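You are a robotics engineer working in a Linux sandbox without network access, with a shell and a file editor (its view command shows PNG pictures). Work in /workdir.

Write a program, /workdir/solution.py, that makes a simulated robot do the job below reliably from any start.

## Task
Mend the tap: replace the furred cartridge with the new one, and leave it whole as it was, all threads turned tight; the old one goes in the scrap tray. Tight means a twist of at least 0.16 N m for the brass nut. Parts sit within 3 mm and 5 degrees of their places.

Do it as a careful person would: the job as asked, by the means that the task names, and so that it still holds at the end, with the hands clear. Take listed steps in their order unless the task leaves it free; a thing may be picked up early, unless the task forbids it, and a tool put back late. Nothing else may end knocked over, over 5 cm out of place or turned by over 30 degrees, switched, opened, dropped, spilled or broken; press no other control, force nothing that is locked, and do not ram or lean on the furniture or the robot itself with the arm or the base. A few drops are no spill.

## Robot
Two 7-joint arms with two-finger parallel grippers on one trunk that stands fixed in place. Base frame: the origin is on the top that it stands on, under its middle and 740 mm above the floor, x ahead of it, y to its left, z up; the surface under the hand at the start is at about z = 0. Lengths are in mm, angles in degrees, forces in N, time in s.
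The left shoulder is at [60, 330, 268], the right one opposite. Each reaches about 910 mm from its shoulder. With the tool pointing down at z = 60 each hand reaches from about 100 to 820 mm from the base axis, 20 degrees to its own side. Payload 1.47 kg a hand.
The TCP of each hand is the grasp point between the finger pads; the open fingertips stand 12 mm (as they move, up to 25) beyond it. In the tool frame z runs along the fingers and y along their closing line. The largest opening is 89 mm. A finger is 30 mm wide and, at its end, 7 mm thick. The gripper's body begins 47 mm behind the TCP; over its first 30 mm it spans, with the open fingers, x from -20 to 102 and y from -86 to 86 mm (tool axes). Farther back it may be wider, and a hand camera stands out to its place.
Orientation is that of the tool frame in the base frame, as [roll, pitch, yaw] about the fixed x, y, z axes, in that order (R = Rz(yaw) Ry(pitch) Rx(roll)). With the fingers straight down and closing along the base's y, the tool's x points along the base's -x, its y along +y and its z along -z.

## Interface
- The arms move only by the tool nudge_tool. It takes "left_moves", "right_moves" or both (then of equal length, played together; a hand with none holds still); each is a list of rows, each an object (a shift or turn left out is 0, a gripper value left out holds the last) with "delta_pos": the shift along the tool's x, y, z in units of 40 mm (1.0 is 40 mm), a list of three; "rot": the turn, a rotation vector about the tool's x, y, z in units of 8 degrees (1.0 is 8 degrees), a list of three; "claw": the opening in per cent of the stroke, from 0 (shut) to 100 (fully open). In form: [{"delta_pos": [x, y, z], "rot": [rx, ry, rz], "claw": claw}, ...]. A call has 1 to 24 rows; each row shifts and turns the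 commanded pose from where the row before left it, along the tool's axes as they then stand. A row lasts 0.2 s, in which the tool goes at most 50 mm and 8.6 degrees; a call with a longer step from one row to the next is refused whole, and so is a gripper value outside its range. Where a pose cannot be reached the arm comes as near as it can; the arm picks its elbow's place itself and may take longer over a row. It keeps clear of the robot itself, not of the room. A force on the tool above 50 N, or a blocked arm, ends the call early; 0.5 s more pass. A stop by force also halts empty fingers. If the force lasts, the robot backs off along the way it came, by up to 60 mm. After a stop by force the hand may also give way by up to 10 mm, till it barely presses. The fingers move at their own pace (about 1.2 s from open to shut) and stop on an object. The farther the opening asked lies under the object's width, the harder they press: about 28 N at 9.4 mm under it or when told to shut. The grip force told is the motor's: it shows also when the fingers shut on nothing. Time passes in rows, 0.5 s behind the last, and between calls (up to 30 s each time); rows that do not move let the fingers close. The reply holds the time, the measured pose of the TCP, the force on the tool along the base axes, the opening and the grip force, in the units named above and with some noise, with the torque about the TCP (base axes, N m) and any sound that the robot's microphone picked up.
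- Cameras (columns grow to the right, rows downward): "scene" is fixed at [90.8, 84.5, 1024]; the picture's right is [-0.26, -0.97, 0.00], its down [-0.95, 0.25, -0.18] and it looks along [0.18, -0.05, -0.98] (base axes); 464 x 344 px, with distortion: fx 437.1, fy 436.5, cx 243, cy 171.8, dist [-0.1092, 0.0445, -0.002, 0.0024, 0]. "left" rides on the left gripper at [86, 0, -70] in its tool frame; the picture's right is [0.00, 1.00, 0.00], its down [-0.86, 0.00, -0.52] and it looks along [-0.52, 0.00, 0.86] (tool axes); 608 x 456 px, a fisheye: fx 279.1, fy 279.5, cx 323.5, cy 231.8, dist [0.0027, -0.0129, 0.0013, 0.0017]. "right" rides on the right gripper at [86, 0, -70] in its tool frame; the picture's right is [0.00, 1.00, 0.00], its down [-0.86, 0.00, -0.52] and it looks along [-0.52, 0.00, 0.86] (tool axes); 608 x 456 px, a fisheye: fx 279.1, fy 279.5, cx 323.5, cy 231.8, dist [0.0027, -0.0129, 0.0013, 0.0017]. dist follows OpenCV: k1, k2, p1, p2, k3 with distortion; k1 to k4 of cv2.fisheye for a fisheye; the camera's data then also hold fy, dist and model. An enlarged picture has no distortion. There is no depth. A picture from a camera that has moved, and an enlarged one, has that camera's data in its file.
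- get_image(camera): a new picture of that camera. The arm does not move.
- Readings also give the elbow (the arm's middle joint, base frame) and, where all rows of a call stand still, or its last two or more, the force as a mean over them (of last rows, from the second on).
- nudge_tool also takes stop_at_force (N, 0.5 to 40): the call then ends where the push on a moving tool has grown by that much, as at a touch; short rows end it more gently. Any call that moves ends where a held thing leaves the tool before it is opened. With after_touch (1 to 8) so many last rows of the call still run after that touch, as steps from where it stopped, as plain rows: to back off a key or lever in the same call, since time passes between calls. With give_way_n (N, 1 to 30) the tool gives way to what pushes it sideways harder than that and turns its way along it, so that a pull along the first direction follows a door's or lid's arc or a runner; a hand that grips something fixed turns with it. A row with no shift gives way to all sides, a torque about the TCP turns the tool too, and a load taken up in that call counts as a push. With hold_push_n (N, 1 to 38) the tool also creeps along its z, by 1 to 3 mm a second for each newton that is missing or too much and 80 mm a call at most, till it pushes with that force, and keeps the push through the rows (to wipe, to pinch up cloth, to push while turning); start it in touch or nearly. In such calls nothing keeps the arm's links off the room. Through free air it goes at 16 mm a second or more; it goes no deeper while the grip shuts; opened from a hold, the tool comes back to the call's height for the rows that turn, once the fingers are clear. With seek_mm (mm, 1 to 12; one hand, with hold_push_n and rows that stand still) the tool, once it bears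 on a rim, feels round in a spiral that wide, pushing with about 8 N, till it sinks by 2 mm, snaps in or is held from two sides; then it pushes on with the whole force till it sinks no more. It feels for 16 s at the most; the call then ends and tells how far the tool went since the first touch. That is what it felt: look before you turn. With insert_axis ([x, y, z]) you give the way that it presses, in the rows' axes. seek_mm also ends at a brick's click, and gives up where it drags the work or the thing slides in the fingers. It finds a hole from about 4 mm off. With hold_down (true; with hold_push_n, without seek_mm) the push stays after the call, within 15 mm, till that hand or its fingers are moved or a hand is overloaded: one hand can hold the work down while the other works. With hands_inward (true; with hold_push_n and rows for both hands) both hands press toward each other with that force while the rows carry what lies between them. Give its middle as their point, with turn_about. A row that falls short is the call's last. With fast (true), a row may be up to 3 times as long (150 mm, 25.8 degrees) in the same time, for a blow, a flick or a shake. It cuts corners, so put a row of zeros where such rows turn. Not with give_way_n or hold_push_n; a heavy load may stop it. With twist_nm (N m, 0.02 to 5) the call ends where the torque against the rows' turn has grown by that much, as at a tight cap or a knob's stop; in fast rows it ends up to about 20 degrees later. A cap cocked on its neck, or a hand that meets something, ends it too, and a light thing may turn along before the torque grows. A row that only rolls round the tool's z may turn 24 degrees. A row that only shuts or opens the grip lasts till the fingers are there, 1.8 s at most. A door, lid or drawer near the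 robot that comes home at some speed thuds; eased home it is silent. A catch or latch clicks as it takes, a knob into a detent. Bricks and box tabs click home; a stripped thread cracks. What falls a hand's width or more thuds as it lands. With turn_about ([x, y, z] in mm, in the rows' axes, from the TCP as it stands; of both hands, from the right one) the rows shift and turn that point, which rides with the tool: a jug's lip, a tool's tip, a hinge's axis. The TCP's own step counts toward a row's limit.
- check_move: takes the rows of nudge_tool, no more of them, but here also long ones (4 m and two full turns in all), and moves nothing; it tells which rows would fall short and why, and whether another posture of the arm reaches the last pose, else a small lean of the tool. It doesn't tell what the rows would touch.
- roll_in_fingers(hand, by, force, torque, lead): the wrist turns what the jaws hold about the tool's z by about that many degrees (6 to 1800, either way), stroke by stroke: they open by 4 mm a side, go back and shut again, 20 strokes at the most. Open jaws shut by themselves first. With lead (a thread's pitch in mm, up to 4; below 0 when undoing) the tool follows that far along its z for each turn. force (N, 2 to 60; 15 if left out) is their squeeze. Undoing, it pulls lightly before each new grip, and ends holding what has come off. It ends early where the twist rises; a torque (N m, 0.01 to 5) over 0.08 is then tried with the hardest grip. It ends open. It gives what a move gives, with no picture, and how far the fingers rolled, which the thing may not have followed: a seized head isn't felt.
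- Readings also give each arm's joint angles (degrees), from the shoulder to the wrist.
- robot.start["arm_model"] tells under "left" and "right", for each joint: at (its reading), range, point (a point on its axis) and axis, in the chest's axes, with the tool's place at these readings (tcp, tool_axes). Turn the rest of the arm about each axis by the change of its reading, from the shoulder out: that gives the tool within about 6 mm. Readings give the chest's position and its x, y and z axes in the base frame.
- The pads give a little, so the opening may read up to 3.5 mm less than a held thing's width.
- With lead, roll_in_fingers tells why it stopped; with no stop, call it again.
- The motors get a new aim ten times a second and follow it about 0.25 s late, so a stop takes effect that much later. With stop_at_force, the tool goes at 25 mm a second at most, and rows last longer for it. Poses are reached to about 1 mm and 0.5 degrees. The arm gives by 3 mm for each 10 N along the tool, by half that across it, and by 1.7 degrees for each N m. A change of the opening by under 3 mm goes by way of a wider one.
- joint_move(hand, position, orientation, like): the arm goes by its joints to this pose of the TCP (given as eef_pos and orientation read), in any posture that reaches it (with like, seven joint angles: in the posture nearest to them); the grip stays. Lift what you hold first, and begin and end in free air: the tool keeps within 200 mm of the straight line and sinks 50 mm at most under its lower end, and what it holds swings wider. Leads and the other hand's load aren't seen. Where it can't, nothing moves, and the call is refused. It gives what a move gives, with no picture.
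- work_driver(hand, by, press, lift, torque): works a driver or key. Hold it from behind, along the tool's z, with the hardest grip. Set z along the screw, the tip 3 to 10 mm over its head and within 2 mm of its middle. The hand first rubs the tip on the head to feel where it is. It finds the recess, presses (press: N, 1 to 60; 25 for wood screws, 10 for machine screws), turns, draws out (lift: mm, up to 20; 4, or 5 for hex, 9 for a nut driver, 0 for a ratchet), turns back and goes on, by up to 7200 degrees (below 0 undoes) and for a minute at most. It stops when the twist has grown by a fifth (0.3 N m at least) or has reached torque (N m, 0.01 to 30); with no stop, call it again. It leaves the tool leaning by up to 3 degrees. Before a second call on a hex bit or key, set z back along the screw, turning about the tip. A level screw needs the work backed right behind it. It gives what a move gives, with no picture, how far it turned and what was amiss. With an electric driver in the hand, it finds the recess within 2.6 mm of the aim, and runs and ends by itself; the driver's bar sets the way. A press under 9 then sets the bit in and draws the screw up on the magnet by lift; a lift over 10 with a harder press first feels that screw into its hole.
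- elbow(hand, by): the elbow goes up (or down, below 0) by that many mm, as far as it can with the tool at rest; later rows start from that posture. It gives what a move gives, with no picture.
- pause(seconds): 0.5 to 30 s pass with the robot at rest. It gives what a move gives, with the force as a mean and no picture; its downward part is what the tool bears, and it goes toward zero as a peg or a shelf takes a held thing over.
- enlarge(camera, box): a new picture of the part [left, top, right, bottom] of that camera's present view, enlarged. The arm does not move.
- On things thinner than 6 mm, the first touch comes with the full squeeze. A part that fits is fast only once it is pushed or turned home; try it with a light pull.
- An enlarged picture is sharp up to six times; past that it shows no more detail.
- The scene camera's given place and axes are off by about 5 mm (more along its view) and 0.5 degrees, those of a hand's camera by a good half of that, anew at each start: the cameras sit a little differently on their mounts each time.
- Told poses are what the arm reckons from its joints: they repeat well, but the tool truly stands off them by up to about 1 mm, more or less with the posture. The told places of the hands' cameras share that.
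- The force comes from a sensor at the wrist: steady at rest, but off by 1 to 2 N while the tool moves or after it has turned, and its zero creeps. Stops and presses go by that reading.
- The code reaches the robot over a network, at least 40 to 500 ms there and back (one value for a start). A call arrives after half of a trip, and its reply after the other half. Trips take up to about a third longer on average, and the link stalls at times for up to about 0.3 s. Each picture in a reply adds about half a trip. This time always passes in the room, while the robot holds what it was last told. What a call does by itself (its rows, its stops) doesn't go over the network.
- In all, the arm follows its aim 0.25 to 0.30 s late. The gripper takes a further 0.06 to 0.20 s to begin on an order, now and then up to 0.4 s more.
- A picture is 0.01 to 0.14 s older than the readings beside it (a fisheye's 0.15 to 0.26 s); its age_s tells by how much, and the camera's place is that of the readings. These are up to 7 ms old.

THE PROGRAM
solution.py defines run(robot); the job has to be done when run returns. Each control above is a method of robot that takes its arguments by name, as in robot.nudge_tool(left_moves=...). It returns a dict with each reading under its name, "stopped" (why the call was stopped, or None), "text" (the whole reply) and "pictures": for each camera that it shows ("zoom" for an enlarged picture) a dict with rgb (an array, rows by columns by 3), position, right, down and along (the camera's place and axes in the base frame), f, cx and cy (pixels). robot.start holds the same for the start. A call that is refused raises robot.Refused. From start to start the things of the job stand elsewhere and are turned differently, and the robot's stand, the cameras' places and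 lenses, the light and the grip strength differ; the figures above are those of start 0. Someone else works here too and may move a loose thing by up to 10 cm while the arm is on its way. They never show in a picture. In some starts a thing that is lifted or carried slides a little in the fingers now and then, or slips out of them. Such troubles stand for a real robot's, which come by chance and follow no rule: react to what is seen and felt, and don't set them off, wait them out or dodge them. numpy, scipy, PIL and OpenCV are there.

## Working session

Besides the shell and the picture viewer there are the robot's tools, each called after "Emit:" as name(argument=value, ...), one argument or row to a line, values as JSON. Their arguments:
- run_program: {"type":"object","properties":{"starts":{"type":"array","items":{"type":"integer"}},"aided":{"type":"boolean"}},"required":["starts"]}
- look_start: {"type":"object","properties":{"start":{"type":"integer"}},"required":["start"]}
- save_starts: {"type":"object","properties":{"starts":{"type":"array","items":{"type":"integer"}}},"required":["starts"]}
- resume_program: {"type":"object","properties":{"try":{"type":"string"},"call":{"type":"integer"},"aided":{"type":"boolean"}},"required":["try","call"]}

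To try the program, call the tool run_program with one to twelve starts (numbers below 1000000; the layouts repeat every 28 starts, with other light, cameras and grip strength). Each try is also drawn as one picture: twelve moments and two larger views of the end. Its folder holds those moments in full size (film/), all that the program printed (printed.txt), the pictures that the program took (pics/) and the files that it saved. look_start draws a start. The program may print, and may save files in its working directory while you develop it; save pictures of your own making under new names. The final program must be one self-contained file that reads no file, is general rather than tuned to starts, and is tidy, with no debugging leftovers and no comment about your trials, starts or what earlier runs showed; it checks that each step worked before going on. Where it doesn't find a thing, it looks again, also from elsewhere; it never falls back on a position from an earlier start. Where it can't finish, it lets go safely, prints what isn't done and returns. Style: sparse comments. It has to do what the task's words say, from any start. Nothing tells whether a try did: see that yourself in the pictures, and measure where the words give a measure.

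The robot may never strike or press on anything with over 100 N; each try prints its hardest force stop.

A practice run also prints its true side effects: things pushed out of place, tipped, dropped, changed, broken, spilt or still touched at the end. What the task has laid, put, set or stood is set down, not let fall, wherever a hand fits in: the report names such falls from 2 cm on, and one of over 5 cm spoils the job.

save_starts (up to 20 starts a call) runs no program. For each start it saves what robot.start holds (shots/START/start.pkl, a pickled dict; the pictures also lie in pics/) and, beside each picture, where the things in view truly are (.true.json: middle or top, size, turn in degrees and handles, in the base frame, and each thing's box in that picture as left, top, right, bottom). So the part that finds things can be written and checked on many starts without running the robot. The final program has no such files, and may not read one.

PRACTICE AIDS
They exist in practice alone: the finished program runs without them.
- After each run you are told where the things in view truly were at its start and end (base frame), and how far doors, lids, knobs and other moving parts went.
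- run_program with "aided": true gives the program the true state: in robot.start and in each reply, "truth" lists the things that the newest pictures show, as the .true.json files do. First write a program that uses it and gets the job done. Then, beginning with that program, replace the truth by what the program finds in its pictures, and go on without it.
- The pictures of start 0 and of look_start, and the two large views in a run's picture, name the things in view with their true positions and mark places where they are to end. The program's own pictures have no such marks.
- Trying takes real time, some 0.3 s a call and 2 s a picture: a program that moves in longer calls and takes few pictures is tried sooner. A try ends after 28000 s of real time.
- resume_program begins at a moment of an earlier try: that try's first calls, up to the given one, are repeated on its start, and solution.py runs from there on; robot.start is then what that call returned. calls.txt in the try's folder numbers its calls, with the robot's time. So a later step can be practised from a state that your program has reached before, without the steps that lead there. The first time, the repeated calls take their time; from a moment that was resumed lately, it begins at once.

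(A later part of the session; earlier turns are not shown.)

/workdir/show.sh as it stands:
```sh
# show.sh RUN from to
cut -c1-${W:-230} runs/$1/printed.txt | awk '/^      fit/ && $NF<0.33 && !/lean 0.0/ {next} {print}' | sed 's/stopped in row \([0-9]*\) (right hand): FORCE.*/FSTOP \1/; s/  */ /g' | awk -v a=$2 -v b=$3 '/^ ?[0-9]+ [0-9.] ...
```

```bash
cd /workdir; sh show.sh 018_start9 160 232 | cut -c1-200
```

```text
161 269.1 r [311.3 94.3 271.2] e [ 0.31 0.64 -1.23] yaw 86.3 lean 0.5 F [-0.1 -0.8 0. ] M [ 0.12 0. -0.02] w 34.8 J7 -25 
162 273.3 r [310.8 93.1 186.2] e [-0.19 -0.56 -1.06] yaw 86.3 lean 0.5 F [-0.1 0. -0.5] M [ 0. -0.02 -0.01] w 34.8 J7 -24 
163 276.7 r [310.9 93.4 164.8] e [-0.09 -0.26 3.54] yaw 86.3 lean 0.5 F [-0.2 -0.3 0.6] M [-0.01 0.01 0.01] w 34.8 J7 -23 FSTOP 13
 LOWER new cartridge True [-0.09 -0.26 -0.46]
164 277.9 r [310.9 93.4 164.7] e [ 0. 0. -0.1] yaw 86.3 lean 0.5 F [ 0.1 -0.1 0.1] M [0.01 0.02 0. ] w 50.4 J7 -23 
165 280.3 r [311. 92.8 251.8] e [ 0.1 -0.6 -0.2] yaw 86.3 lean 0.5 F [-0.1 -0.1 -0.2] M [ 0.02 -0.02 0. ] w 50.8 J7 -25 
 fit n=166 pos [310.93 92.83 117.24] lean 0.5 yaw 86.0 match 0.60
 SEEN new cartridge [310.98 93.16 159.23] true [311.0, 93.0, 159.0] yaw 135.0 tilt 0 @280
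## take nut cpu 14
168 284.0 r [ 346.9 -324. 244.4] e [-1.16 -0.51 -0.6 ] yaw 84.5 lean 0.1 F [ 0. 0.3 -0.2] M [-0.03 0.01 0.01] w 50.4 J7 -75 
169 286.2 r [ 347. -323.7 132.9] e [-1.06 -0.21 -0.1 ] yaw 84.0 lean 0.1 F [-0.2 0.3 -0.3] M [-0.04 -0.03 0.01] w 71.6 J7 -74 
 fit n=170 pos [ 348.77 -323.02 -0.21] lean 0.0 yaw 84.4 match 0.85
 SEEN nut [ 348.77 -322.96 16.29] true [349.0, -323.0, 17.0] yaw -84.0 tilt 0 @286
171 287.4 r [ 348.2 -323. 132.9] e [-0.57 0.02 -0.07] yaw 84.0 lean 0.1 F [-0.1 0.2 -0.3] M [-0.03 -0.01 0.02] w 71.6 J7 -74 
172 289.2 r [ 348.7 -322.6 66.7] e [-0.07 0.42 -0.09] yaw 84.5 lean 0.1 F [ 0. 0.1 -0.1] M [-0.01 0. 0.01] w 71.6 J7 -75 
173 291.4 r [ 348.8 -323.1 36.2] e [ 0.03 -0.08 0.1 ] yaw 84.5 lean 0.1 F [ 0.2 -0.1 -0.1] M [0. 0.03 0. ] w 71.6 J7 -77 
174 293.6 r [ 348.8 -323.1 36.2] e [ 0.02 -0.06 0.08] yaw 84.5 lean 0.1 F [ 0. 0.1 -0.1] M [-0.01 0. 0.01] w 46.8 J7 -77 
175 296.0 r [ 349.3 -323. 229.5] e [ 0.52 0.04 -31.91] yaw 84.5 lean 0.8 F [ 0.3 -0.1 1.2] M [0. 0.02 0. ] w 0.0 J7 -74 stopped in row 10 (right hand): the held thing left the tool; the commanded pose
nut: it slipped out of the fingers; trying again
## let_go cpu 14
176 297.8 r [ 347.6 -322.8 227.1] e [-1.7 0.2 -2.4] yaw 84.5 lean 0.5 F [ 0.1 -0.3 -0.1] M [0.03 0.01 0. ] w 59.6 J7 -74 
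177 299.4 r [ 347.4 -322.3 242.3] e [-1.9 0.7 -2.7] yaw 84.5 lean 0.5 F [ 0. 0. -0.2] M [0. 0. 0.] w 59.6 J7 -74 
## take nut cpu 14
179 301.7 r [ 349.7 -323.6 133.6] e [-0.01 -0.57 0.6 ] yaw 84.5 lean 0.0 F [-0.1 0. 0. ] M [-0.01 -0.01 0.01] w 71.6 J7 -75 
 SEEN nut None true [365.0, -325.0, 17.0] yaw -85.0 tilt 0 @302
## search nut cpu 15
181 303.9 r [ 349.9 -323.6 244.8] e [ 0.2 -0.28 -0.2 ] yaw 84.5 lean 0.1 F [ 0. -0.1 -0.3] M [ 0. 0.01 -0.01] w 71.6 J7 -74 
182 307.3 r [ 405.3 -323. 399.8] e [ 0.59 0.03 -0.2 ] yaw 165.1 lean 19.9 F [-0.5 -0.7 0.8] M [ 0.05 -0.07 -0.07] w 88.4 J7 -161 
 fit n=186 pos [ 364.95 -325.96 1.16] lean 1.1 yaw 86.0 match 0.85
188 313.1 r [ 365.4 -325.9 245.1] e [0.45 0.06 0.1 ] yaw 85.9 lean 0.1 F [ 0. -0.1 0. ] M [0.02 0.01 0. ] w 88.4 J7 -76 
189 315.4 r [ 364.7 -325.6 132.6] e [-0.25 0.36 -0.4 ] yaw 86.0 lean 0.1 F [ 0. -0.1 0.2] M [0. 0.01 0. ] w 71.6 J7 -77 
 fit n=190 pos [ 365.61 -325.52 -0.22] lean 0.3 yaw 86.0 match 0.83
 SEEN nut [ 365.6 -325.45 16.28] true [365.0, -325.0, 17.0] yaw -85.0 tilt 0 @315
191 316.6 r [ 364.9 -325.6 132.8] e [-0.71 -0.08 -0.1 ] yaw 86.0 lean 0.1 F [ 0.1 -0.1 0. ] M [0.01 0.03 0. ] w 71.6 J7 -77 
192 318.4 r [ 365.6 -325.7 66.9] e [-0.01 -0.18 0.12] yaw 86.0 lean 0.1 F [0. 0. 0.] M [ 0. -0.01 0.01] w 71.6 J7 -78 
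193 320.6 r [ 366.1 -325.5 36.1] e [0.49 0.02 0.01] yaw 86.0 lean 0.1 F [-0.1 0. -0.1] M [ 0. -0.01 0. ] w 71.6 J7 -81 
194 322.8 r [ 366.2 -325.5 36.2] e [0.47 0.02 0.11] yaw 86.0 lean 0.1 F [-0.3 0.2 0.5] M [0.02 0.01 0. ] w 46.8 J7 -81 
195 325.8 r [ 365.4 -325.6 261.2] e [-0.33 -0.08 -0.22] yaw 86.0 lean 0.1 F [ 0. 0.2 -1.3] M [-0.03 0. -0.01] w 46.8 J7 -76 
## mount nut cpu 17
196 329.4 r [309.6 67.3 262. ] e [-0.01 -0.42 0.58] yaw 86.0 lean 0.0 F [ 0. 0.1 -1.5] M [-0.02 0.01 -0.02] w 46.8 J7 -28 
 fit n=197 pos [309.76 67.38 222.14] lean 0.3 yaw 86.0 match 0.65
 HELD nut True [-0.34 -0.05 39.96] [-0.2 -0.19 0. ] true [310.0, 67.0, 239.0] yaw -83.0 tilt 0 @329
 fit n=198 pos [311.06 93.09 0.03] lean 0.0 yaw 86.0 match 0.54
 TAP [311.06 93.09 0. ] 86.0
199 331.7 r [311.2 93.6 261.9] e [-0.06 0.31 0.34] yaw 86.0 lean 0.5 F [ 0.1 0.1 -1.4] M [-0.02 0.01 0. ] w 46.8 J7 -26 
200 335.7 r [310.8 93.3 184.8] e [-0.46 0.01 -0.16] yaw 86.0 lean 0.5 F [-0.1 0.2 -0.9] M [-0.04 0. -0.01] w 46.8 J7 -24 
201 337.9 r [310.4 93. 171.5] e [-0.86 -0.29 8.14] yaw 86.1 lean 0.4 F [-1. -0.6 -4.6] M [-0.03 -0.01 0. ] w 46.8 J7 -24 FSTOP 9
 LOWER nut True [-0.86 -0.29 4.14]
## tighten cpu 18
202 339.2 r [311.2 93.4 173.4] e [0.8 0.4 1.9] yaw 86.0 lean 0.4 F [ 0.1 0. -0.1] M [-0.01 0.01 0.01] w 62.4 J7 -24 
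203 340.2 r [311.2 93.2 169.9] e [0.14 0.11 2.05] yaw 86.0 lean 0.4 F [-0.1 0. 0.2] M [ 0.02 -0.01 -0.01] w 62.4 J7 -23 
204 341.8 r [311.5 93.3 170.1] e [0.3 0.1 0.2] yaw -167.6 lean 0.4 F [-0.6 -2.2 1.6] M [ 0.3 -0.05 -0.07] w 62.4 J7 -129 
205 343.7 r [311.6 93.3 170. ] e [0.4 0.1 0.1] yaw -167.7 lean 0.2 F [-0.6 -2.1 1.8] M [ 0.28 -0.05 -0.06] w 47.2 J7 -129 
206 344.9 r [311.7 93.4 170. ] e [0.5 0.2 1.3] yaw -167.7 lean 0.2 F [-1.1 -2.8 4.1] M [ 0.26 -0.04 -0.06] w 47.2 J7 -129 
207 347.0 r [311.3 92.3 169.9] e [ 0.09 -0.9 2.2 ] yaw 144.9 lean 0.2 F [ 0.5 1.1 -0.3] M [-0.12 0.02 0.01] w 47.2 J7 -82 stopped in row 6 (right hand): the torque grew by the amount asked; the comman
208 348.0 r [311.3 92.2 169.8] e [ 0. -0.1 -0.1] yaw 142.3 lean 0.2 F [ 0.6 1.1 -0.7] M [-0.15 0.05 0.07] w 47.2 J7 -79 
209 349.0 r [311.2 92.2 169.8] e [-0.1 -0.1 -0.1] yaw 139.4 lean 0.2 F [ 0.4 1. -0.7] M [-0.16 0.04 0.06] w 47.2 J7 -76 
210 350.0 r [311.2 92.1 169.8] e [-0.1 -0.2 -0.1] yaw 136.2 lean 0.2 F [ 0.4 1.1 -0.9] M [-0.17 0.06 0.05] w 47.2 J7 -73 
211 351.0 r [311.1 92.1 169.8] e [-0.2 -0.2 -0.1] yaw 133.1 lean 0.2 F [ 0.2 1. -0.8] M [-0.15 0.01 0.06] w 47.2 J7 -70 
212 352.0 r [311.1 92. 169.8] e [-0.2 -0.3 -0.1] yaw 130.3 lean 0.2 F [ 0.4 1.1 -1. ] M [-0.17 0.04 0.05] w 47.2 J7 -67 
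213 353.1 r [311. 92. 169.8] e [-0.3 -0.3 -0.1] yaw 127.1 lean 0.2 F [ 0.3 1.3 -1. ] M [-0.19 0.03 0.07] w 47.2 J7 -64 
214 354.1 r [311. 91.9 169.8] e [-0.3 -0.4 -0.1] yaw 124.1 lean 0.3 F [ 0.5 1.4 -0.9] M [-0.21 0.04 0.08] w 47.2 J7 -61 
215 355.1 r [310.9 91.9 169.7] e [-0.4 -0.4 -0.2] yaw 121.1 lean 0.3 F [-1.5 -0.9 -0.1] M [-0.17 0.04 0.07] w 47.2 J7 -58 
216 356.1 r [310.9 91.9 169.7] e [-0.4 -0.4 -0.2] yaw 118.3 lean 0.3 F [-1.4 -0.9 -0.1] M [-0.2 0.05 0.08] w 47.2 J7 -55 
217 357.1 r [310.8 91.9 169.7] e [-0.5 -0.4 -0.2] yaw 115.2 lean 0.4 F [-1.8 -1. -0.2] M [-0.16 0. 0.08] w 47.2 J7 -52 
218 358.1 r [310.8 91.9 169.7] e [-0.5 -0.4 -0.2] yaw 112.2 lean 0.4 F [-1.5 -0.8 -0.4] M [-0.2 0.04 0.09] w 47.2 J7 -49 
219 359.1 r [310.9 91.6 169.5] e [-0.4 -0.7 -0.4] yaw 109.2 lean 0.3 F [-1.7 -0.9 -0.2] M [-0.21 0.02 0.08] w 47.2 J7 -46 
220 360.1 r [310.9 91.6 169.5] e [-0.4 -0.7 -0.4] yaw 106.2 lean 0.4 F [-1.8 -0.8 -0.1] M [-0.23 0.01 0.08] w 47.2 J7 -43 
221 361.1 r [310.8 91.6 169.5] e [-0.5 -0.7 -0.4] yaw 103.1 lean 0.4 F [-1.7 -0.8 -0.3] M [-0.24 0.04 0.09] w 47.2 J7 -40 
222 362.3 r [311.7 92.2 169.4] e [ 0.4 -0.1 -0.5] yaw 103.1 lean 0.1 F [ 0.7 1.8 -1.5] M [-0.24 0.05 0.05] w 61.6 J7 -40 
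223 363.6 r [311.1 93.2 166.8] e [ 0.04 0.11 -0.05] yaw 103.1 lean 0.1 F [ 0.7 1.8 -1.2] M [-0.25 0.08 0.06] w 61.6 J7 -40 
224 365.4 r [311. 93.2 167. ] e [-0.1 0. 0.2] yaw -167.4 lean 0.1 F [ 0.1 -0.1 0.2] M [0.01 0.02 0. ] w 61.6 J7 -128 
225 367.4 r [311.4 93.1 166.9] e [ 0.3 -0.1 0.1] yaw -167.5 lean 0.1 F [-0.1 0. 0.3] M [ 0. -0.02 0.02] w 47.2 J7 -128 
226 371.1 r [310.9 92.3 166.4] e [-0.2 -0.9 0.6] yaw 129.5 lean 0.1 F [ 0.5 1.5 -1.1] M [-0.19 0.08 0.01] w 47.2 J7 -66 stopped in row 8 (right hand): the torque grew by the amount asked; the commande
227 372.1 r [310.9 92.3 166.4] e [0. 0. 0.] yaw 126.6 lean 0.1 F [ 0.6 1.5 -1. ] M [-0.2 0.05 0.07] w 47.2 J7 -63 
228 373.1 r [310.8 92.3 166.4] e [-0.1 0. 0. ] yaw 123.7 lean 0.1 F [ 0.6 1.5 -1.1] M [-0.22 0.06 0.07] w 47.2 J7 -60 
229 374.1 r [310.8 92.3 166.4] e [-0.1 0. 0. ] yaw 120.7 lean 0.1 F [ 0.6 1.6 -1.1] M [-0.22 0.05 0.08] w 47.2 J7 -57 
230 375.1 r [310.8 92.3 166.3] e [-0.1 0. -0.1] yaw 117.7 lean 0.2 F [ 0.6 1.6 -1.1] M [-0.23 0.06 0.09] w 47.2 J7 -54 
231 376.1 r [310.7 92.3 166.3] e [-0.2 0. -0.1] yaw 114.8 lean 0.2 F [ 0.6 1.7 -1.3] M [-0.24 0.06 0.09] w 47.2 J7 -52 
232 377.1 r [310.7 92.2 166.3] e [-0.2 -0.1 -0.1] yaw 111.6 lean 0.2 F [ 0.6 1.8 -1.4] M [-0.24 0.06 0.06] w 47.2 J7 -48 
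```

```bash
cd /workdir; sh show.sh 018_start12 28 48 | cut -c1-200; echo ...; sh show.sh 018_start12 190 208 | cut -c1-200; echo ...;  sh show.sh 018_start12 305 362 | cut -c1-200
```

```text
 28 51.2 r [367.6 90.6 217.6] e [-0.08 0.1 -0.67] yaw 86.8 lean 0.4 F [0.1 0.1 0. ] M [-0.02 0.02 0. ] w 47.6 J7 -35 
 29 52.7 r [367.2 90.6 217.5] e [-0.46 0.07 -0.6 ] yaw 86.9 lean 0.2 F [-2.8 0.6 0.7] M [-0.05 0.02 0.01] w 24.1 J7 -36 
 30 54.8 r [368.2 89.7 232.1] e [ 0.54 -0.83 0.07] yaw 86.8 lean 0.1 F [ 0. -0.5 -0.8] M [0.07 0.01 0. ] w 24.1 J7 -35 heard: pop
 31 56.4 r [368.1 90.2 252.4] e [ 0.44 -0.33 0.37] yaw 86.8 lean 0.0 F [ 0.4 -0.3 -0.6] M [ 0.04 0.07 -0.01] w 24.1 J7 -35 
## park cap cpu 5
 33 60.4 r [ 299.4 -144.1 252.3] e [-0.12 -0.2 0.27] yaw 86.8 lean 0.0 F [ 0.2 -0.1 -0.5] M [0.01 0.03 0. ] w 0.0 J7 -34 heard: thud | stopped in row 11 (right hand): the held thing left the tool; the
cap: it slipped out of the fingers; trying again
## let_go cpu 6
 34 62.0 r [ 299.4 -144.1 252.2] e [ 0. 0. -0.1] yaw 86.8 lean 0.0 F [ 0.2 -0.1 -0.5] M [ 0.01 0.03 -0.01] w 59.5 J7 -34 
 35 63.0 r [ 299.4 -144.1 252.2] e [ 0. 0. -0.1] yaw 86.8 lean 0.0 F [ 0.1 -0.2 -0.8] M [0.03 0.03 0. ] w 59.5 J7 -34 
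## take cap cpu 6
 37 65.4 r [ 300. -144.3 132.8] e [ 0.03 -0.1 -0.2 ] yaw 75.0 lean 0.0 F [-0.2 -0.1 -0.5] M [ 0.02 -0.04 0. ] w 47.6 J7 -25 
 SEEN cap None true [275.0, -114.0, 15.0] yaw -175.0 tilt 180 @65
## search cap cpu 6
 39 67.9 r [ 300.2 -144.4 245. ] e [ 0.21 -0.15 0. ] yaw 75.0 lean 0.0 F [-0.1 0.2 -0.5] M [-0.03 -0.03 0. ] w 47.6 J7 -24 
 40 71.6 r [ 355.2 -144.7 400. ] e [ 0.23 -0.5 0. ] yaw 165.0 lean 20.1 F [ 4.5 0.5 -0.4] M [-0.07 0.65 0.08] w 88.8 J7 -117 
 fit n=42 pos [ 274.54 -114.6 10.18] lean 1.8 yaw 86.8 match 0.60
 44 78.4 r [ 276. -114.9 248.4] e [ 1.46 -0.3 3.4 ] yaw -25.6 lean 0.9 F [-1.4 -0.3 -0.5] M [ 0.05 -0.22 0. ] w 88.8 J7 67 
 45 79.7 r [ 275.1 -113.9 244.9] e [ 0.56 0.7 -0.1 ] yaw -30.2 lean 0.1 F [-1.3 -0.4 -0.7] M [ 0.07 -0.2 0. ] w 88.8 J7 72 
 46 82.0 r [ 274.3 -114.5 132.5] e [-0.24 0.1 -0.5 ] yaw -30.2 lean 0.2 F [-0.8 -0.1 -1. ] M [ 0.01 -0.12 0.01] w 48.0 J7 72 
 fit n=47 pos [ 275.52 -114.51 9.39] lean 0.4 yaw 86.7 match 0.61
 SEEN cap [ 275.5 -114.55 16.39] true [275.0, -114.0, 15.0] yaw -175.0 tilt 180 @82
 48 83.4 r [ 275.4 -115.1 132.6] e [-0.12 -0.59 -0.28] yaw -30.2 lean 0.2 F [-1. 0. -0.6] M [ 0. -0.15 0. ] w 48.0 J7 71 
...
190 336.8 r [ 385.8 -287.1 133.1] e [0.11 0.34 0.2 ] yaw 86.4 lean 0.2 F [-0.5 -0.3 0.1] M [ 0.05 -0.08 0. ] w 71.6 J7 -75 
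191 338.7 r [ 385.8 -287.4 66. ] e [ 0.11 0.04 -0.42] yaw 86.4 lean 0.2 F [-0.2 0. 0.1] M [ 0. -0.03 0. ] w 71.6 J7 -76 
192 341.1 r [ 385.9 -287.6 35.6] e [ 0.21 -0.16 -0.14] yaw 86.4 lean 0.2 F [ 0.4 -0.2 -0.1] M [0.03 0.06 0. ] w 71.6 J7 -78 
193 343.3 r [ 386. -287.6 35.6] e [ 0.26 -0.12 -0.1 ] yaw 86.7 lean 0.0 F [ 0.3 -0.3 0.3] M [0.05 0.02 0. ] w 47.6 J7 -78 
194 346.0 r [ 386.5 -286.9 238.8] e [ 0.76 0.58 -22.37] yaw 86.7 lean 0.6 F [ 0. -0.5 0.2] M [ 0.07 -0.01 -0.02] w 0.0 J7 -74 stopped in row 11 (right hand): the held thing left the tool; the commande
nut: it slipped out of the fingers; trying again
## let_go cpu 17
195 347.9 r [ 385.9 -286.8 237.7] e [-0.6 0.1 -1.1] yaw 86.7 lean 0.5 F [ 0.2 -0.3 0. ] M [0.04 0.02 0. ] w 59.5 J7 -74 
196 349.2 r [ 386. -287.1 244.3] e [-0.5 -0.2 -0.7] yaw 86.7 lean 0.5 F [-0.5 -0.3 -0.1] M [ 0.06 -0.07 0. ] w 59.5 J7 -74 
## take nut cpu 17
198 351.6 r [ 385.9 -286.4 132.4] e [-0.67 0.29 -0.6 ] yaw 86.7 lean 0.1 F [ 0.1 0. -0.3] M [-0.01 0.02 0. ] w 71.6 J7 -75 
 SEEN nut None true [439.0, -287.0, 24.0] yaw -88.0 tilt 90 @352
## search nut cpu 17
200 354.0 r [ 386.6 -286.5 245.1] e [0.37 0.05 0.1 ] yaw 86.7 lean 0.1 F [0.2 0.4 0.1] M [-0.05 0.03 0. ] w 71.6 J7 -74 
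201 357.5 r [ 420.9 -286.8 400. ] e [ 0.9 -0.11 0. ] yaw 164.9 lean 19.8 F [ 4.3 0.4 -0.3] M [-0.05 0.61 0.07] w 88.4 J7 -159 
 fit n=205 pos [ 421.92 -287.91 23.61] lean 89.7 yaw 3.2 match 0.59
207 366.4 r [ 438.5 -287.7 244.7] e [ 0.1 -0.51 -0.3 ] yaw 2.6 lean 0.3 F [-1.8 -0.1 -0.5] M [ 0.02 -0.28 0. ] w 88.4 J7 4 
208 368.7 r [ 438.2 -287.2 133.6] e [-0.2 -0.01 0.6 ] yaw 2.6 lean 0.3 F [-1.3 -0.5 0. ] M [ 0.08 -0.2 0. ] w 71.6 J7 4 
 fit n=209 pos [ 422.48 -288.31 23.03] lean 89.9 yaw 3.5 match 0.80
 SEEN nut [ 438.96 -287.58 23.06] true [439.0, -287.0, 24.0] yaw -88.0 tilt 90 @369
## stand_up nut cpu 20
...
305 560.2 r [ 349. -205.1 132.7] e [ 0.43 -0.4 -0.3 ] yaw 119.6 lean 0.3 F [-1.2 0.1 -0.6] M [-0.02 -0.19 0.01] w 78.4 J7 -122 
 fit n=306 pos [ 348.82 -204. 7.14] lean 0.6 yaw 119.7 match 0.75
 SEEN shroud [ 348.82 -203.96 30.14] true [348.0, -203.0, 31.0] yaw -61.0 tilt 0 @560
307 561.7 r [ 349.7 -204.2 132.9] e [ 0.88 -0.2 0. ] yaw 119.6 lean 0.3 F [-1.5 -0.2 -0.4] M [ 0.03 -0.24 0. ] w 78.4 J7 -122 
308 563.4 r [ 349. -203.9 86.6] e [ 0.18 0.1 -0.54] yaw 119.6 lean 0.2 F [-1.1 0.5 -0.1] M [-0.07 -0.17 0. ] w 78.4 J7 -121 
309 565.9 r [ 348.6 -203.8 49.7] e [-0.22 0.2 0.16] yaw 119.7 lean 0.3 F [ 0.2 -0.5 -0.2] M [ 0.07 0.03 -0.01] w 78.4 J7 -119 
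310 568.0 r [ 348.6 -203.7 49. ] e [-0.16 0.25 -0.58] yaw 119.7 lean 0.1 F [ 0.1 -0.8 -0.3] M [0.12 0.02 0. ] w 54.0 J7 -118 
311 571.1 r [ 349.6 -203.2 266.2] e [ 0.84 0.75 -0.66] yaw 119.7 lean 0.1 F [-0.2 -0.4 -0.5] M [ 0.07 -0.03 0. ] w 54.0 J7 -123 
## mount shroud cpu 24
312 574.2 r [366. 66.5 266.4] e [-0.46 0.05 -0.46] yaw 86.9 lean 0.3 F [-1.1 -0.5 -0.5] M [ 0.08 -0.17 0. ] w 54.0 J7 -64 
 fit n=313 pos [366.67 65.99 224.36] lean 0.7 yaw 86.9 match 0.72
 HELD shroud True [-0.65 -0.32 41.71] [ 0.03 0.13 -0.02] true [366.0, 67.0, 248.0] yaw -93.0 tilt 0 @574
 fit n=314 pos [367.83 90.86 -0.06] lean 0.0 yaw 86.9 match 0.51
 TAP [367.83 90.86 -0. ] 86.9
315 577.1 r [368. 91.2 265.9] e [-0.17 -0.39 -0.85] yaw 86.9 lean 0.3 F [-1.3 -0.5 -0.7] M [ 0.08 -0.19 0. ] w 54.0 J7 -62 
316 580.5 r [368.3 91. 204.7] e [ 0.13 -0.59 -1.01] yaw 86.9 lean 0.3 F [-0.1 0.6 -0.4] M [-0.1 -0.01 0. ] w 54.0 J7 -64 
317 585.9 r [367.9 91.2 164.4] e [-0.27 -0.39 3.69] yaw 86.9 lean 0.3 F [ 0.2 -0.6 0.4] M [0.08 0.02 0.01] w 54.0 J7 -66 FSTOP 23
 LOWER shroud True [-0.27 -0.39 -0.31]
318 587.3 r [367.9 91.2 164.4] e [0. 0. 0.] yaw 86.9 lean 0.3 F [-0.1 -0.2 0.1] M [ 0.03 -0.02 0. ] w 69.9 J7 -66 
319 589.8 r [367.9 91. 252. ] e [ 0. -0.2 0. ] yaw 86.9 lean 0.3 F [ 0.2 -0.2 -0.5] M [0.04 0.03 0. ] w 69.9 J7 -63 
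 fit n=320 pos [368.27 91.13 122.4 ] lean 0.5 yaw 86.9 match 0.67
 SEEN shroud [368.37 90.96 145.4 ] true [367.0, 92.0, 146.0] yaw -93.0 tilt 0 @590
## take lever cpu 25
322 592.8 r [167.9 72.8 244.8] e [ 0.29 0.34 -0.2 ] yaw 86.8 lean 0.3 F [ 0.5 -0.4 -0.2] M [0.06 0.07 0. ] w 69.9 J7 -51 
323 595.1 r [168. 72.3 133. ] e [ 0.39 -0.16 0. ] yaw 86.8 lean 0.3 F [ 0.4 0.2 -0.4] M [-0.03 0.06 0. ] w 68.4 J7 -55 
 fit n=324 pos [168.33 72.85 -0.57] lean 0.5 yaw 87.7 match 0.62
 SEEN lever [168.38 72.9 9.43] true [170.0, 107.0, 10.0] yaw -93.0 tilt 0 @595
325 596.7 r [168.7 73.1 132.9] e [ 0.37 0.25 -0.1 ] yaw 87.9 lean 0.2 F [ 0.5 -0.2 0.2] M [0.03 0.07 0. ] w 68.4 J7 -55 
326 598.6 r [168.3 73.3 53.5] e [-0.03 0.45 0.07] yaw 87.8 lean 0.2 F [0.3 0.1 0. ] M [-0.01 0.05 0. ] w 68.4 J7 -55 
327 600.7 r [168.4 72.8 25.3] e [ 0.07 -0.05 0.07] yaw 87.8 lean 0.2 F [ 0. 0.1 -0.3] M [-0.03 0.04 -0.01] w 68.4 J7 -54 
328 602.7 r [168.5 72.8 25.3] e [ 0.15 -0.04 0.05] yaw 87.8 lean 0.2 F [ 0.2 -0.2 0. ] M [0.02 0.02 0. ] w 43.9 J7 -54 
329 605.8 r [168.5 72.1 250.2] e [ 0.15 -0.74 -0.67] yaw 87.8 lean 0.1 F [-0.1 -0.3 -1.4] M [ 0.03 -0.02 -0.01] w 43.9 J7 -45 
## mount lever cpu 26
330 608.3 r [318.5 67.8 250.9] e [-0.08 -0.53 0.03] yaw 87.2 lean 0.4 F [-0.1 -0.2 -0.9] M [ 0.02 -0.02 0. ] w 43.9 J7 -54 
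 fit n=331 pos [318.92 68.36 225.09] lean 0.8 yaw 86.5 match 0.58
 fit n=331 pos [318.92 68.39 225.11] lean 0.8 yaw 86.5 match 0.59
 HELD lever True [-0.06 -0.37 25.5 ] [0.23 0.13 0.63] true [320.0, 103.0, 236.0] yaw -94.0 tilt 0 @608
 fit n=332 pos [368.13 91.06 -0.89] lean 0.0 yaw 86.9 match 0.56
 TAP [368.13 91.06 -0. ] 86.9
333 612.4 r [367.9 91. 250.4] e [-0.15 -0.69 -0.48] yaw 87.2 lean 0.1 F [ 0. -0.2 -0.9] M [0.03 0.01 0. ] w 43.9 J7 -56 
334 614.2 r [368. 91.4 230.3] e [-0.05 -0.29 -0.2 ] yaw 87.7 lean 0.5 F [-0.3 0. -0.7] M [-0.02 -0.04 0. ] w 43.9 J7 -56 
335 619.1 r [368. 90.8 196.4] e [-0.05 -0.89 4.1 ] yaw 87.7 lean 0.5 F [-0.9 -0.6 0.2] M [ 0.02 -0.02 0.01] w 43.9 J7 -58 FSTOP 20
 LOWER lever True [-0.05 -0.89 0.1 ]
336 620.4 r [368. 90.8 196.3] e [ 0. 0. -0.1] yaw 87.7 lean 0.5 F [-0.3 -0.2 -0.3] M [ 0.04 -0.04 0. ] w 59.1 J7 -58 
337 622.7 r [368.6 91.2 252.2] e [0.6 0.4 0.2] yaw 87.7 lean 0.5 F [-0.1 0.1 -0.4] M [-0.01 -0.01 0. ] w 59.1 J7 -56 
 fit n=338 pos [368.92 91.1 170.57] lean 0.3 yaw 86.8 match 0.61
 SEEN lever [368.89 91.15 180.57] true [370.0, 126.0, 181.0] yaw -93.0 tilt 0 @623
## take cap cpu 27
340 625.9 r [ 299.4 -144.1 244.6] e [-1.1 -0.17 -0.4 ] yaw 86.8 lean 0.0 F [ 0.3 0. -0.2] M [ 0. 0.04 -0.01] w 59.1 J7 -84 
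341 628.2 r [ 299.2 -143.7 133.1] e [-1.3 0.23 0.1 ] yaw 86.7 lean 0.2 F [ 0.3 -0.3 -0.3] M [0.05 0.05 0. ] w 48.4 J7 -86 
 fit n=342 pos [ 301.24 -143.27 9.42] lean 0.9 yaw 86.8 match 0.57
 SEEN cap [ 301.22 -143.39 16.42] true [301.0, -142.0, 15.0] yaw -58.0 tilt 180 @628
343 629.8 r [ 300.8 -143.5 133. ] e [-0.44 -0.23 -0.03] yaw 86.7 lean 0.2 F [ 0.2 0. -0.2] M [0. 0.02 0. ] w 48.4 J7 -86 
344 631.7 r [ 300.4 -143.5 57.5] e [-0.84 -0.23 0.09] yaw 86.8 lean 0.2 F [ 0. 0. -0.4] M [0. 0. 0.] w 48.4 J7 -90 
345 633.6 r [ 300.1 -143.1 37.4] e [-1.14 0.17 0.18] yaw 86.7 lean 0.2 F [-0.1 0. 0. ] M [ 0.01 -0.02 0. ] w 48.4 J7 -91 
346 635.3 r [ 300.1 -143.2 37.4] e [-0.86 0.03 0.14] yaw 86.7 lean 0.2 F [-0.2 -0.1 -0.1] M [ 0.01 -0.03 0. ] w 23.7 J7 -91 
347 638.4 r [ 300.8 -143.2 252.8] e [-0.16 0.03 -0.18] yaw 86.7 lean 0.2 F [-0.4 -0.2 -0.1] M [ 0.03 -0.06 0. ] w 23.7 J7 -84 
## mount cap cpu 28
348 641.1 r [365.2 66.5 253.2] e [-0.42 0.33 0.22] yaw 86.7 lean 0.1 F [-0.2 0. 0.3] M [ 0. -0.02 0. ] w 23.7 J7 -63 
 fit n=349 pos [365.91 66.09 224.41] lean 1.2 yaw 86.9 match 0.56
 fit n=349 pos [366.18 67.66 225.58] lean 5.8 yaw 87.0 match 0.37
 fit n=349 pos [367.06 70.42 228.32] lean 5.6 yaw 87.0 match 0.33
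 fit n=349 pos [365.86 66.25 224.32] lean 14.9 yaw 86.1 match 0.34
 fit n=349 pos [365.86 63.38 223.03] lean 12.8 yaw 87.3 match 0.34
 HELD cap True [-0.6 -0.28 28.44] [-0.21 1.01 -0.12] true [365.0, 67.0, 231.0] yaw -59.0 tilt 180 @641
 fit n=350 pos [368.53 91.21 -0.24] lean 0.0 yaw 86.9 match 0.50
 TAP [368.53 91.21 -0. ] 86.8
351 644.8 r [368.6 91.8 252.9] e [-0.35 -0.57 -0.13] yaw 86.7 lean 0.8 F [-0.3 -0.5 -0.3] M [ 0.08 -0.05 0. ] w 23.7 J7 -60 
352 646.5 r [368.9 92.1 233.5] e [-0.05 -0.27 0.08] yaw 86.7 lean 0.8 F [-0.1 0.6 0.2] M [-0.09 -0.02 0. ] w 23.7 J7 -61 
353 648.9 r [368.9 92.5 230.4] e [-0.05 0.13 14.98] yaw 86.7 lean 0.8 F [-0.2 -0.2 0.8] M [0.01 0.01 0. ] w 23.7 J7 -61 FSTOP 8
354 666.2 r [371.6 93.9 230.6] e [2.7 1.4 0.2] yaw 85.8 lean 0.6 F [-2.3 1.7 9. ] M [-0.03 0.08 0. ] w 23.7 J7 -58 the right tool went since the first touch: [2.1, 1.1, 0.0]
 LOWER cap False [ 2.65 1.53 11.18]
355 667.7 r [371.3 92.6 244.2] e [-0.3 -1.3 -4.23] yaw 86.7 lean 1.2 F [ 0. -0.2 0.1] M [ 0.01 0. -0.01] w 23.7 J7 -58 
356 669.6 r [367.5 67. 252.9] e [-0.1 -0.33 -0.54] yaw 86.7 lean 0.9 F [-0.2 0.2 -0.3] M [-0.03 -0.03 -0.01] w 23.7 J7 -59 
 fit n=357 pos [367.83 66.17 224.13] lean 1.1 yaw 86.8 match 0.54
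 fit n=357 pos [368.02 67.58 225.22] lean 5.1 yaw 86.6 match 0.37
 fit n=357 pos [368.37 76.84 233.43] lean 3.3 yaw 86.8 match 0.42
 fit n=357 pos [367.86 66.92 224.62] lean 14.6 yaw 86.7 match 0.33
 fit n=357 pos [369.65 69.27 237.32] lean 38.3 yaw 88.0 match 0.38
 HELD cap True [-0.82 -0.3 28.75] [-0.23 1.14 -0.12] true [367.0, 68.0, 230.0] yaw -59.0 tilt 179 @670
 fit n=358 pos [367.92 90.66 0.04] lean 0.0 yaw 86.8 match 0.50
 TAP [367.92 90.66 0. ] 86.8
359 673.4 r [368.6 92.7 253.4] e [0.15 0.67 0.23] yaw 86.7 lean 1.2 F [-0.1 -0.2 -0.3] M [ 0.04 -0.02 0. ] w 23.7 J7 -57 
360 675.1 r [367.8 91.5 233.7] e [-0.65 -0.53 -0.02] yaw 86.7 lean 1.3 F [0.4 0.2 0.4] M [-0.03 0.05 0. ] w 23.7 J7 -58 
361 677.2 r [368.8 92.4 230.4] e [ 0.35 0.37 14.68] yaw 86.7 lean 1.3 F [-0.2 -0.1 0. ] M [ 0.01 -0.03 0. ] w 23.7 J7 -58 FSTOP 7
362 694.5 r [371.8 92.8 230.5] e [3. 0.4 0.1] yaw 85.9 lean 0.7 F [-2.2 0.9 6.6] M [ 0.17 0.03 -0.01] w 23.7 J7 -55 the right tool went since the first touch: [2.7, 0.4, 0.2]
 LOWER cap False [ 3.35 0.77 10.78]
```

```bash
cd /workdir; sh show.sh 018_start7 232 256 | cut -c1-170; echo ...; sh show.sh 018_start3 257 296 | cut -c1-170 | grep -v "check:" ; sh show.sh 018_start3 257 296 | grep "check:" | head -3; echo ...;  sh show.sh 018_start8 238 246 | cut -c1-170;  sh show.sh 018_start10 250 258 | cut -c1-170
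```

```text
233 461.8 r [ 382.2 -277.5 244.5] e [-1.99 -0.82 -0.5 ] yaw 116.9 lean 0.0 F [-0.3 0.3 -0.2] M [-0.05 -0.02 0. ] w 70.0 J7 -105 head pan, tilt: [12.3, 61.3]
234 464.1 r [ 383.9 -277. 132.5] e [-0.29 -0.32 -0.5 ] yaw 116.9 lean 0.1 F [0.3 0.1 0. ] M [-0.02 0.05 0. ] w 67.7 J7 -105 head pan, tilt: [12.3, 61.3]
 fit n=235 pos [ 384. -276.21 -0.79] lean 0.9 yaw 117.1 match 0.63
 SEEN lever [ 384.01 -276.19 9.21] true [368.0, -246.0, 10.0] yaw -63.0 tilt 0 @464
236 465.8 r [ 383.6 -276. 132.6] e [-0.4 0.21 -0.23] yaw 116.9 lean 0.1 F [ 0. -0.2 -0.1] M [0.02 0. 0. ] w 67.7 J7 -105 head pan, tilt: [12.3, 61.3]
 !! moved tap lever [368.0, -246.0, 10.0] [381.0, -346.0, 10.0] 0
237 467.8 r [ 383.4 -275.9 52.7] e [-0.6 0.31 -0.51] yaw 116.9 lean 0.1 F [ 0.2 -0.1 -0.3] M [0. 0.04 0. ] w 67.7 J7 -106 head pan, tilt: [12.3, 61.3]
238 470.0 r [ 383.4 -275.5 26.5] e [-0.6 0.71 1.49] yaw 116.9 lean 0.4 F [-1.4 0.3 6. ] M [-0.16 0.16 -0.06] w 68.3 J7 -106 head pan, tilt: [12.3, 61.3]
 !! moved tap lever [380.0, -345.0, 8.0] [411.0, -330.0, 8.0] 9
239 472.1 r [ 387.2 -274.4 32. ] e [3.35 1.63 6.62] yaw 117.0 lean 0.4 F [ 0.5 1.4 13.2] M [-0.16 -0.04 -0.01] w 0.0 J7 -107 head pan, tilt: [12.3, 61.3]
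lever: the fingers did not close on it; trying again
## let_go cpu 16
240 474.5 r [ 387.3 -274.3 31.9] e [3.45 1.73 6.52] yaw 117.0 lean 0.6 F [-0.3 0.2 0.2] M [-0.03 -0.01 0. ] w 60.5 J7 -106 head pan, tilt: [12.3, 61.3]
241 478.1 r [ 384.2 -276. 245. ] e [0.35 0.03 0. ] yaw 117.0 lean 0.2 F [ 0. 0.1 -0.4] M [-0.02 -0.01 0. ] w 60.5 J7 -105 head pan, tilt: [12.3, 61.3]
## take lever cpu 16
243 480.7 r [ 383.6 -276. 132.9] e [-0.4 0.21 -0.1 ] yaw 117.0 lean 0.2 F [-0.2 -0.1 0. ] M [ 0. -0.02 0. ] w 68.3 J7 -105 head pan, tilt: [12.3, 61.3]
 SEEN lever None true [407.0, -334.0, 10.0] yaw -38.0 tilt 0 @481
## search lever cpu 17
245 483.4 r [ 384.1 -276.6 245.1] e [ 0.2 -0.44 0.1 ] yaw 117.0 lean 0.2 F [-0.2 -0.1 -0.6] M [ 0.02 -0.02 0.01] w 68.3 J7 -105 head pan, tilt: [12.3, 61.3]
246 486.2 r [ 420.1 -276.7 399.6] e [ 0.1 -0.49 -0.4 ] yaw 165.0 lean 20.4 F [-1. 0.5 0.2] M [-0.08 -0.14 -0.01] w 88.7 J7 -158 head pan, tilt: [12.3, 61.3]
252 494.4 r [328.9 59.4 400.2] e [-1.1 -0.6 0.2] yaw 165.1 lean 19.9 F [-1. 0.2 0. ] M [-0.03 -0.14 -0.01] w 88.7 J7 -116 head pan, tilt: [12.3, 61.3]
...
259 453.3 r [144.1 95.6 245.3] e [-0.31 -0.15 0.3 ] yaw 75.1 lean 0.2 F [ 0. -0.1 -1. ] M [-0.02 0. -0.01] w 60.3 J7 4 
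260 455.5 r [144.5 95.3 133.1] e [ 0.09 -0.45 0.1 ] yaw 75.1 lean 0.2 F [-0.3 0.1 -0.3] M [-0.04 -0.03 0. ] w 48.4 J7 3 
 fit n=261 pos [144.21 96.86 -0.28] lean 0.8 yaw 90.1 match 0.93
 SEEN cap [144.21 96.9 6.72] true [144.0, 96.0, 7.0] yaw -90.0 tilt 0 @456
262 456.8 r [144.5 96.9 133.2] e [0.29 0.04 0.17] yaw 75.1 lean 0.2 F [ 0. 0.1 -0.8] M [-0.05 0.01 0. ] w 48.4 J7 3 
 !! moved lever cap [144.0, 96.0, 7.0] [110.0, 183.0, 7.0] 0
263 458.6 r [144.3 96.9 47.3] e [ 0.09 0.04 -0.42] yaw 75.1 lean 0.2 F [-0.2 -0.2 -0.7] M [ 0. -0.02 0. ] w 48.4 J7 0 
264 460.3 r [144. 97.2 28.1] e [-0.21 0.34 0.58] yaw 75.1 lean 0.2 F [ 0.4 -0.3 -0.1] M [0.04 0.06 0. ] w 48.4 J7 0 
265 461.9 r [144. 97. 27.9] e [-0.15 0.05 0.24] yaw 75.1 lean 0.2 F [ 0.6 -0.2 -0.3] M [0.03 0.09 0. ] w 0.0 J7 0 
cap: the fingers did not close on it; trying again
## let_go cpu 19
266 463.5 r [144.5 97.3 28.8] e [0.35 0.35 1.14] yaw 75.1 lean 0.1 F [-0.4 0. 2.3] M [ 0.05 -0.05 0.01] w 60.1 J7 0 
267 466.9 r [144.1 96.9 245.7] e [-0.05 -0.05 0.7 ] yaw 75.0 lean 0.3 F [0.4 0. 0. ] M [ 0.01 0.06 -0.01] w 59.5 J7 4 
## take cap cpu 19
271 469.2 r [143.8 97.1 132.9] e [-0.41 0.24 -0.1 ] yaw 75.0 lean 0.3 F [ 0.3 -0.1 0. ] M [0.01 0.04 0. ] w 47.6 J7 4 
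 SEEN cap None true [110.0, 183.0, 7.0] yaw -91.0 tilt 0 @469
## search cap cpu 19
273 471.5 r [144.3 96.8 245.5] e [ 0.2 -0.12 0.5 ] yaw 75.0 lean 0.3 F [ 0.1 0.3 -0.1] M [-0.04 0.02 -0.01] w 47.6 J7 5 
274 475.1 r [239.8 96.3 399.9] e [-0.2 -0.56 -0.1 ] yaw 164.7 lean 19.8 F [-0.2 1.3 1.2] M [-0.12 -0.12 0.04] w 88.4 J7 -107 
 fit n=276 pos [110.87 183.51 1.31] lean 0.8 yaw 108.7 match 0.85
Stopped: the cap is out of reach. Not done: fit the cap
## let_go cpu 20
 check: right hand would fall short: row 2 (row 2: the arm would meet the other arm; short by 213.0 mm and 0.0 degrees; another posture of the arm r
 check: right hand would fall short: row 2 (row 2: the arm would meet the other arm; short by 213.0 mm and 0.0 degrees; another posture of the arm r
 check: right hand would fall short: row 1, 2 (row 1: the arm would meet the other arm; short by 81.0 mm and 72.0 degrees; no clear posture reaches 
...
239 405.9 r [372.9 -72.2 244.9] e [ 0.13 -0.12 -0.1 ] yaw 59.8 lean 0.1 F [ 1.2 -1.6 -0.1] M [0.23 0.18 0. ] w 70.0 J7 -24 
240 408.1 r [372.8 -72.5 133.1] e [ 0.03 -0.42 0.1 ] yaw 59.8 lean 0.1 F [ 1.3 -1. 0. ] M [0.14 0.19 0. ] w 68.0 J7 -22 
 fit n=241 pos [372.29 -71.15 7.61] lean 0.0 yaw 60.1 match 0.58
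 SEEN lever [372.35 -71.13 17.62] true [390.0, -42.0, 18.0] yaw -121.0 tilt 0 @408
242 409.3 r [372.1 -71.2 133.1] e [-0.19 -0.05 0.07] yaw 59.8 lean 0.1 F [ 1.3 -1.4 0.4] M [ 0.2 0.2 -0.01] w 68.0 J7 -22 
 !! moved tap lever [390.0, -42.0, 18.0] [394.0, 50.0, 18.0] 0
243 411.1 r [371.7 -71.4 61.6] e [-0.59 -0.25 -0.02] yaw 60.3 lean 0.4 F [ 1.3 -0.9 0.3] M [ 0.13 0.19 -0.01] w 68.0 J7 -17 
244 413.1 r [372.4 -71. 33.8] e [0.11 0.15 0.39] yaw 60.3 lean 0.4 F [ 0.1 -0.1 0. ] M [0.01 0.02 0. ] w 68.0 J7 -14 
245 414.9 r [372.5 -71. 33.8] e [0.19 0.11 0.29] yaw 59.9 lean 0.1 F [-0.2 -0.4 0.5] M [ 0.05 -0.04 0. ] w 0.0 J7 -15 
lever: the fingers did not close on it; trying again
## let_go cpu 16
246 416.6 r [372.5 -71. 33.7] e [0.19 0.11 0.19] yaw 59.9 lean 0.1 F [-0.1 -0.3 0.4] M [ 0.05 -0.02 0. ] w 60.5 J7 -15 
251 503.2 r [251.6 24.1 245. ] e [-0.33 -0.41 0. ] yaw 85.5 lean 0.4 F [-0.3 0.3 0.1] M [-0.03 -0.05 -0.01] w 60.5 J7 -31 
252 505.6 r [251.8 24.7 133. ] e [-0.13 0.19 0. ] yaw 85.9 lean 0.4 F [-0.5 0.2 -0.2] M [-0.03 -0.08 0. ] w 48.4 J7 -28 
 fit n=253 pos [251.21 23.99 7.51] lean 0.0 yaw 89.9 match 0.90
 SEEN cap [251.2 24.03 14.51] true [252.0, 24.0, 15.0] yaw -90.0 tilt 0 @506
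254 507.4 r [251.3 24.1 133.1] e [0.09 0.11 0.1 ] yaw 85.9 lean 0.3 F [0.2 0.2 0.3] M [-0.03 0.03 0. ] w 48.4 J7 -28 
 !! moved lever cap [252.0, 24.0, 15.0] [288.0, -67.0, 15.0] 0
255 509.5 r [250.3 24.6 55.6] e [-0.91 0.61 0.09] yaw 85.9 lean 0.3 F [0. 0. 0.2] M [0. 0. 0.] w 48.4 J7 -18 
256 511.5 r [250.6 23.7 35.8] e [-0.61 -0.29 0.49] yaw 85.8 lean 0.1 F [0.1 0.1 0.1] M [-0.01 0.01 0. ] w 48.4 J7 -15 
257 513.4 r [250.8 23.8 36. ] e [-0.26 -0.12 0.57] yaw 85.8 lean 0.2 F [-0.3 0. 0. ] M [ 0. -0.04 0. ] w 0.0 J7 -15 
cap: the fingers did not close on it; trying again
## let_go cpu 18
258 515.2 r [250.8 23.9 35.9] e [-0.26 -0.02 0.47] yaw 85.8 lean 0.2 F [-0.4 -0.3 0.2] M [ 0.04 -0.06 0. ] w 60.5 J7 -15 
```

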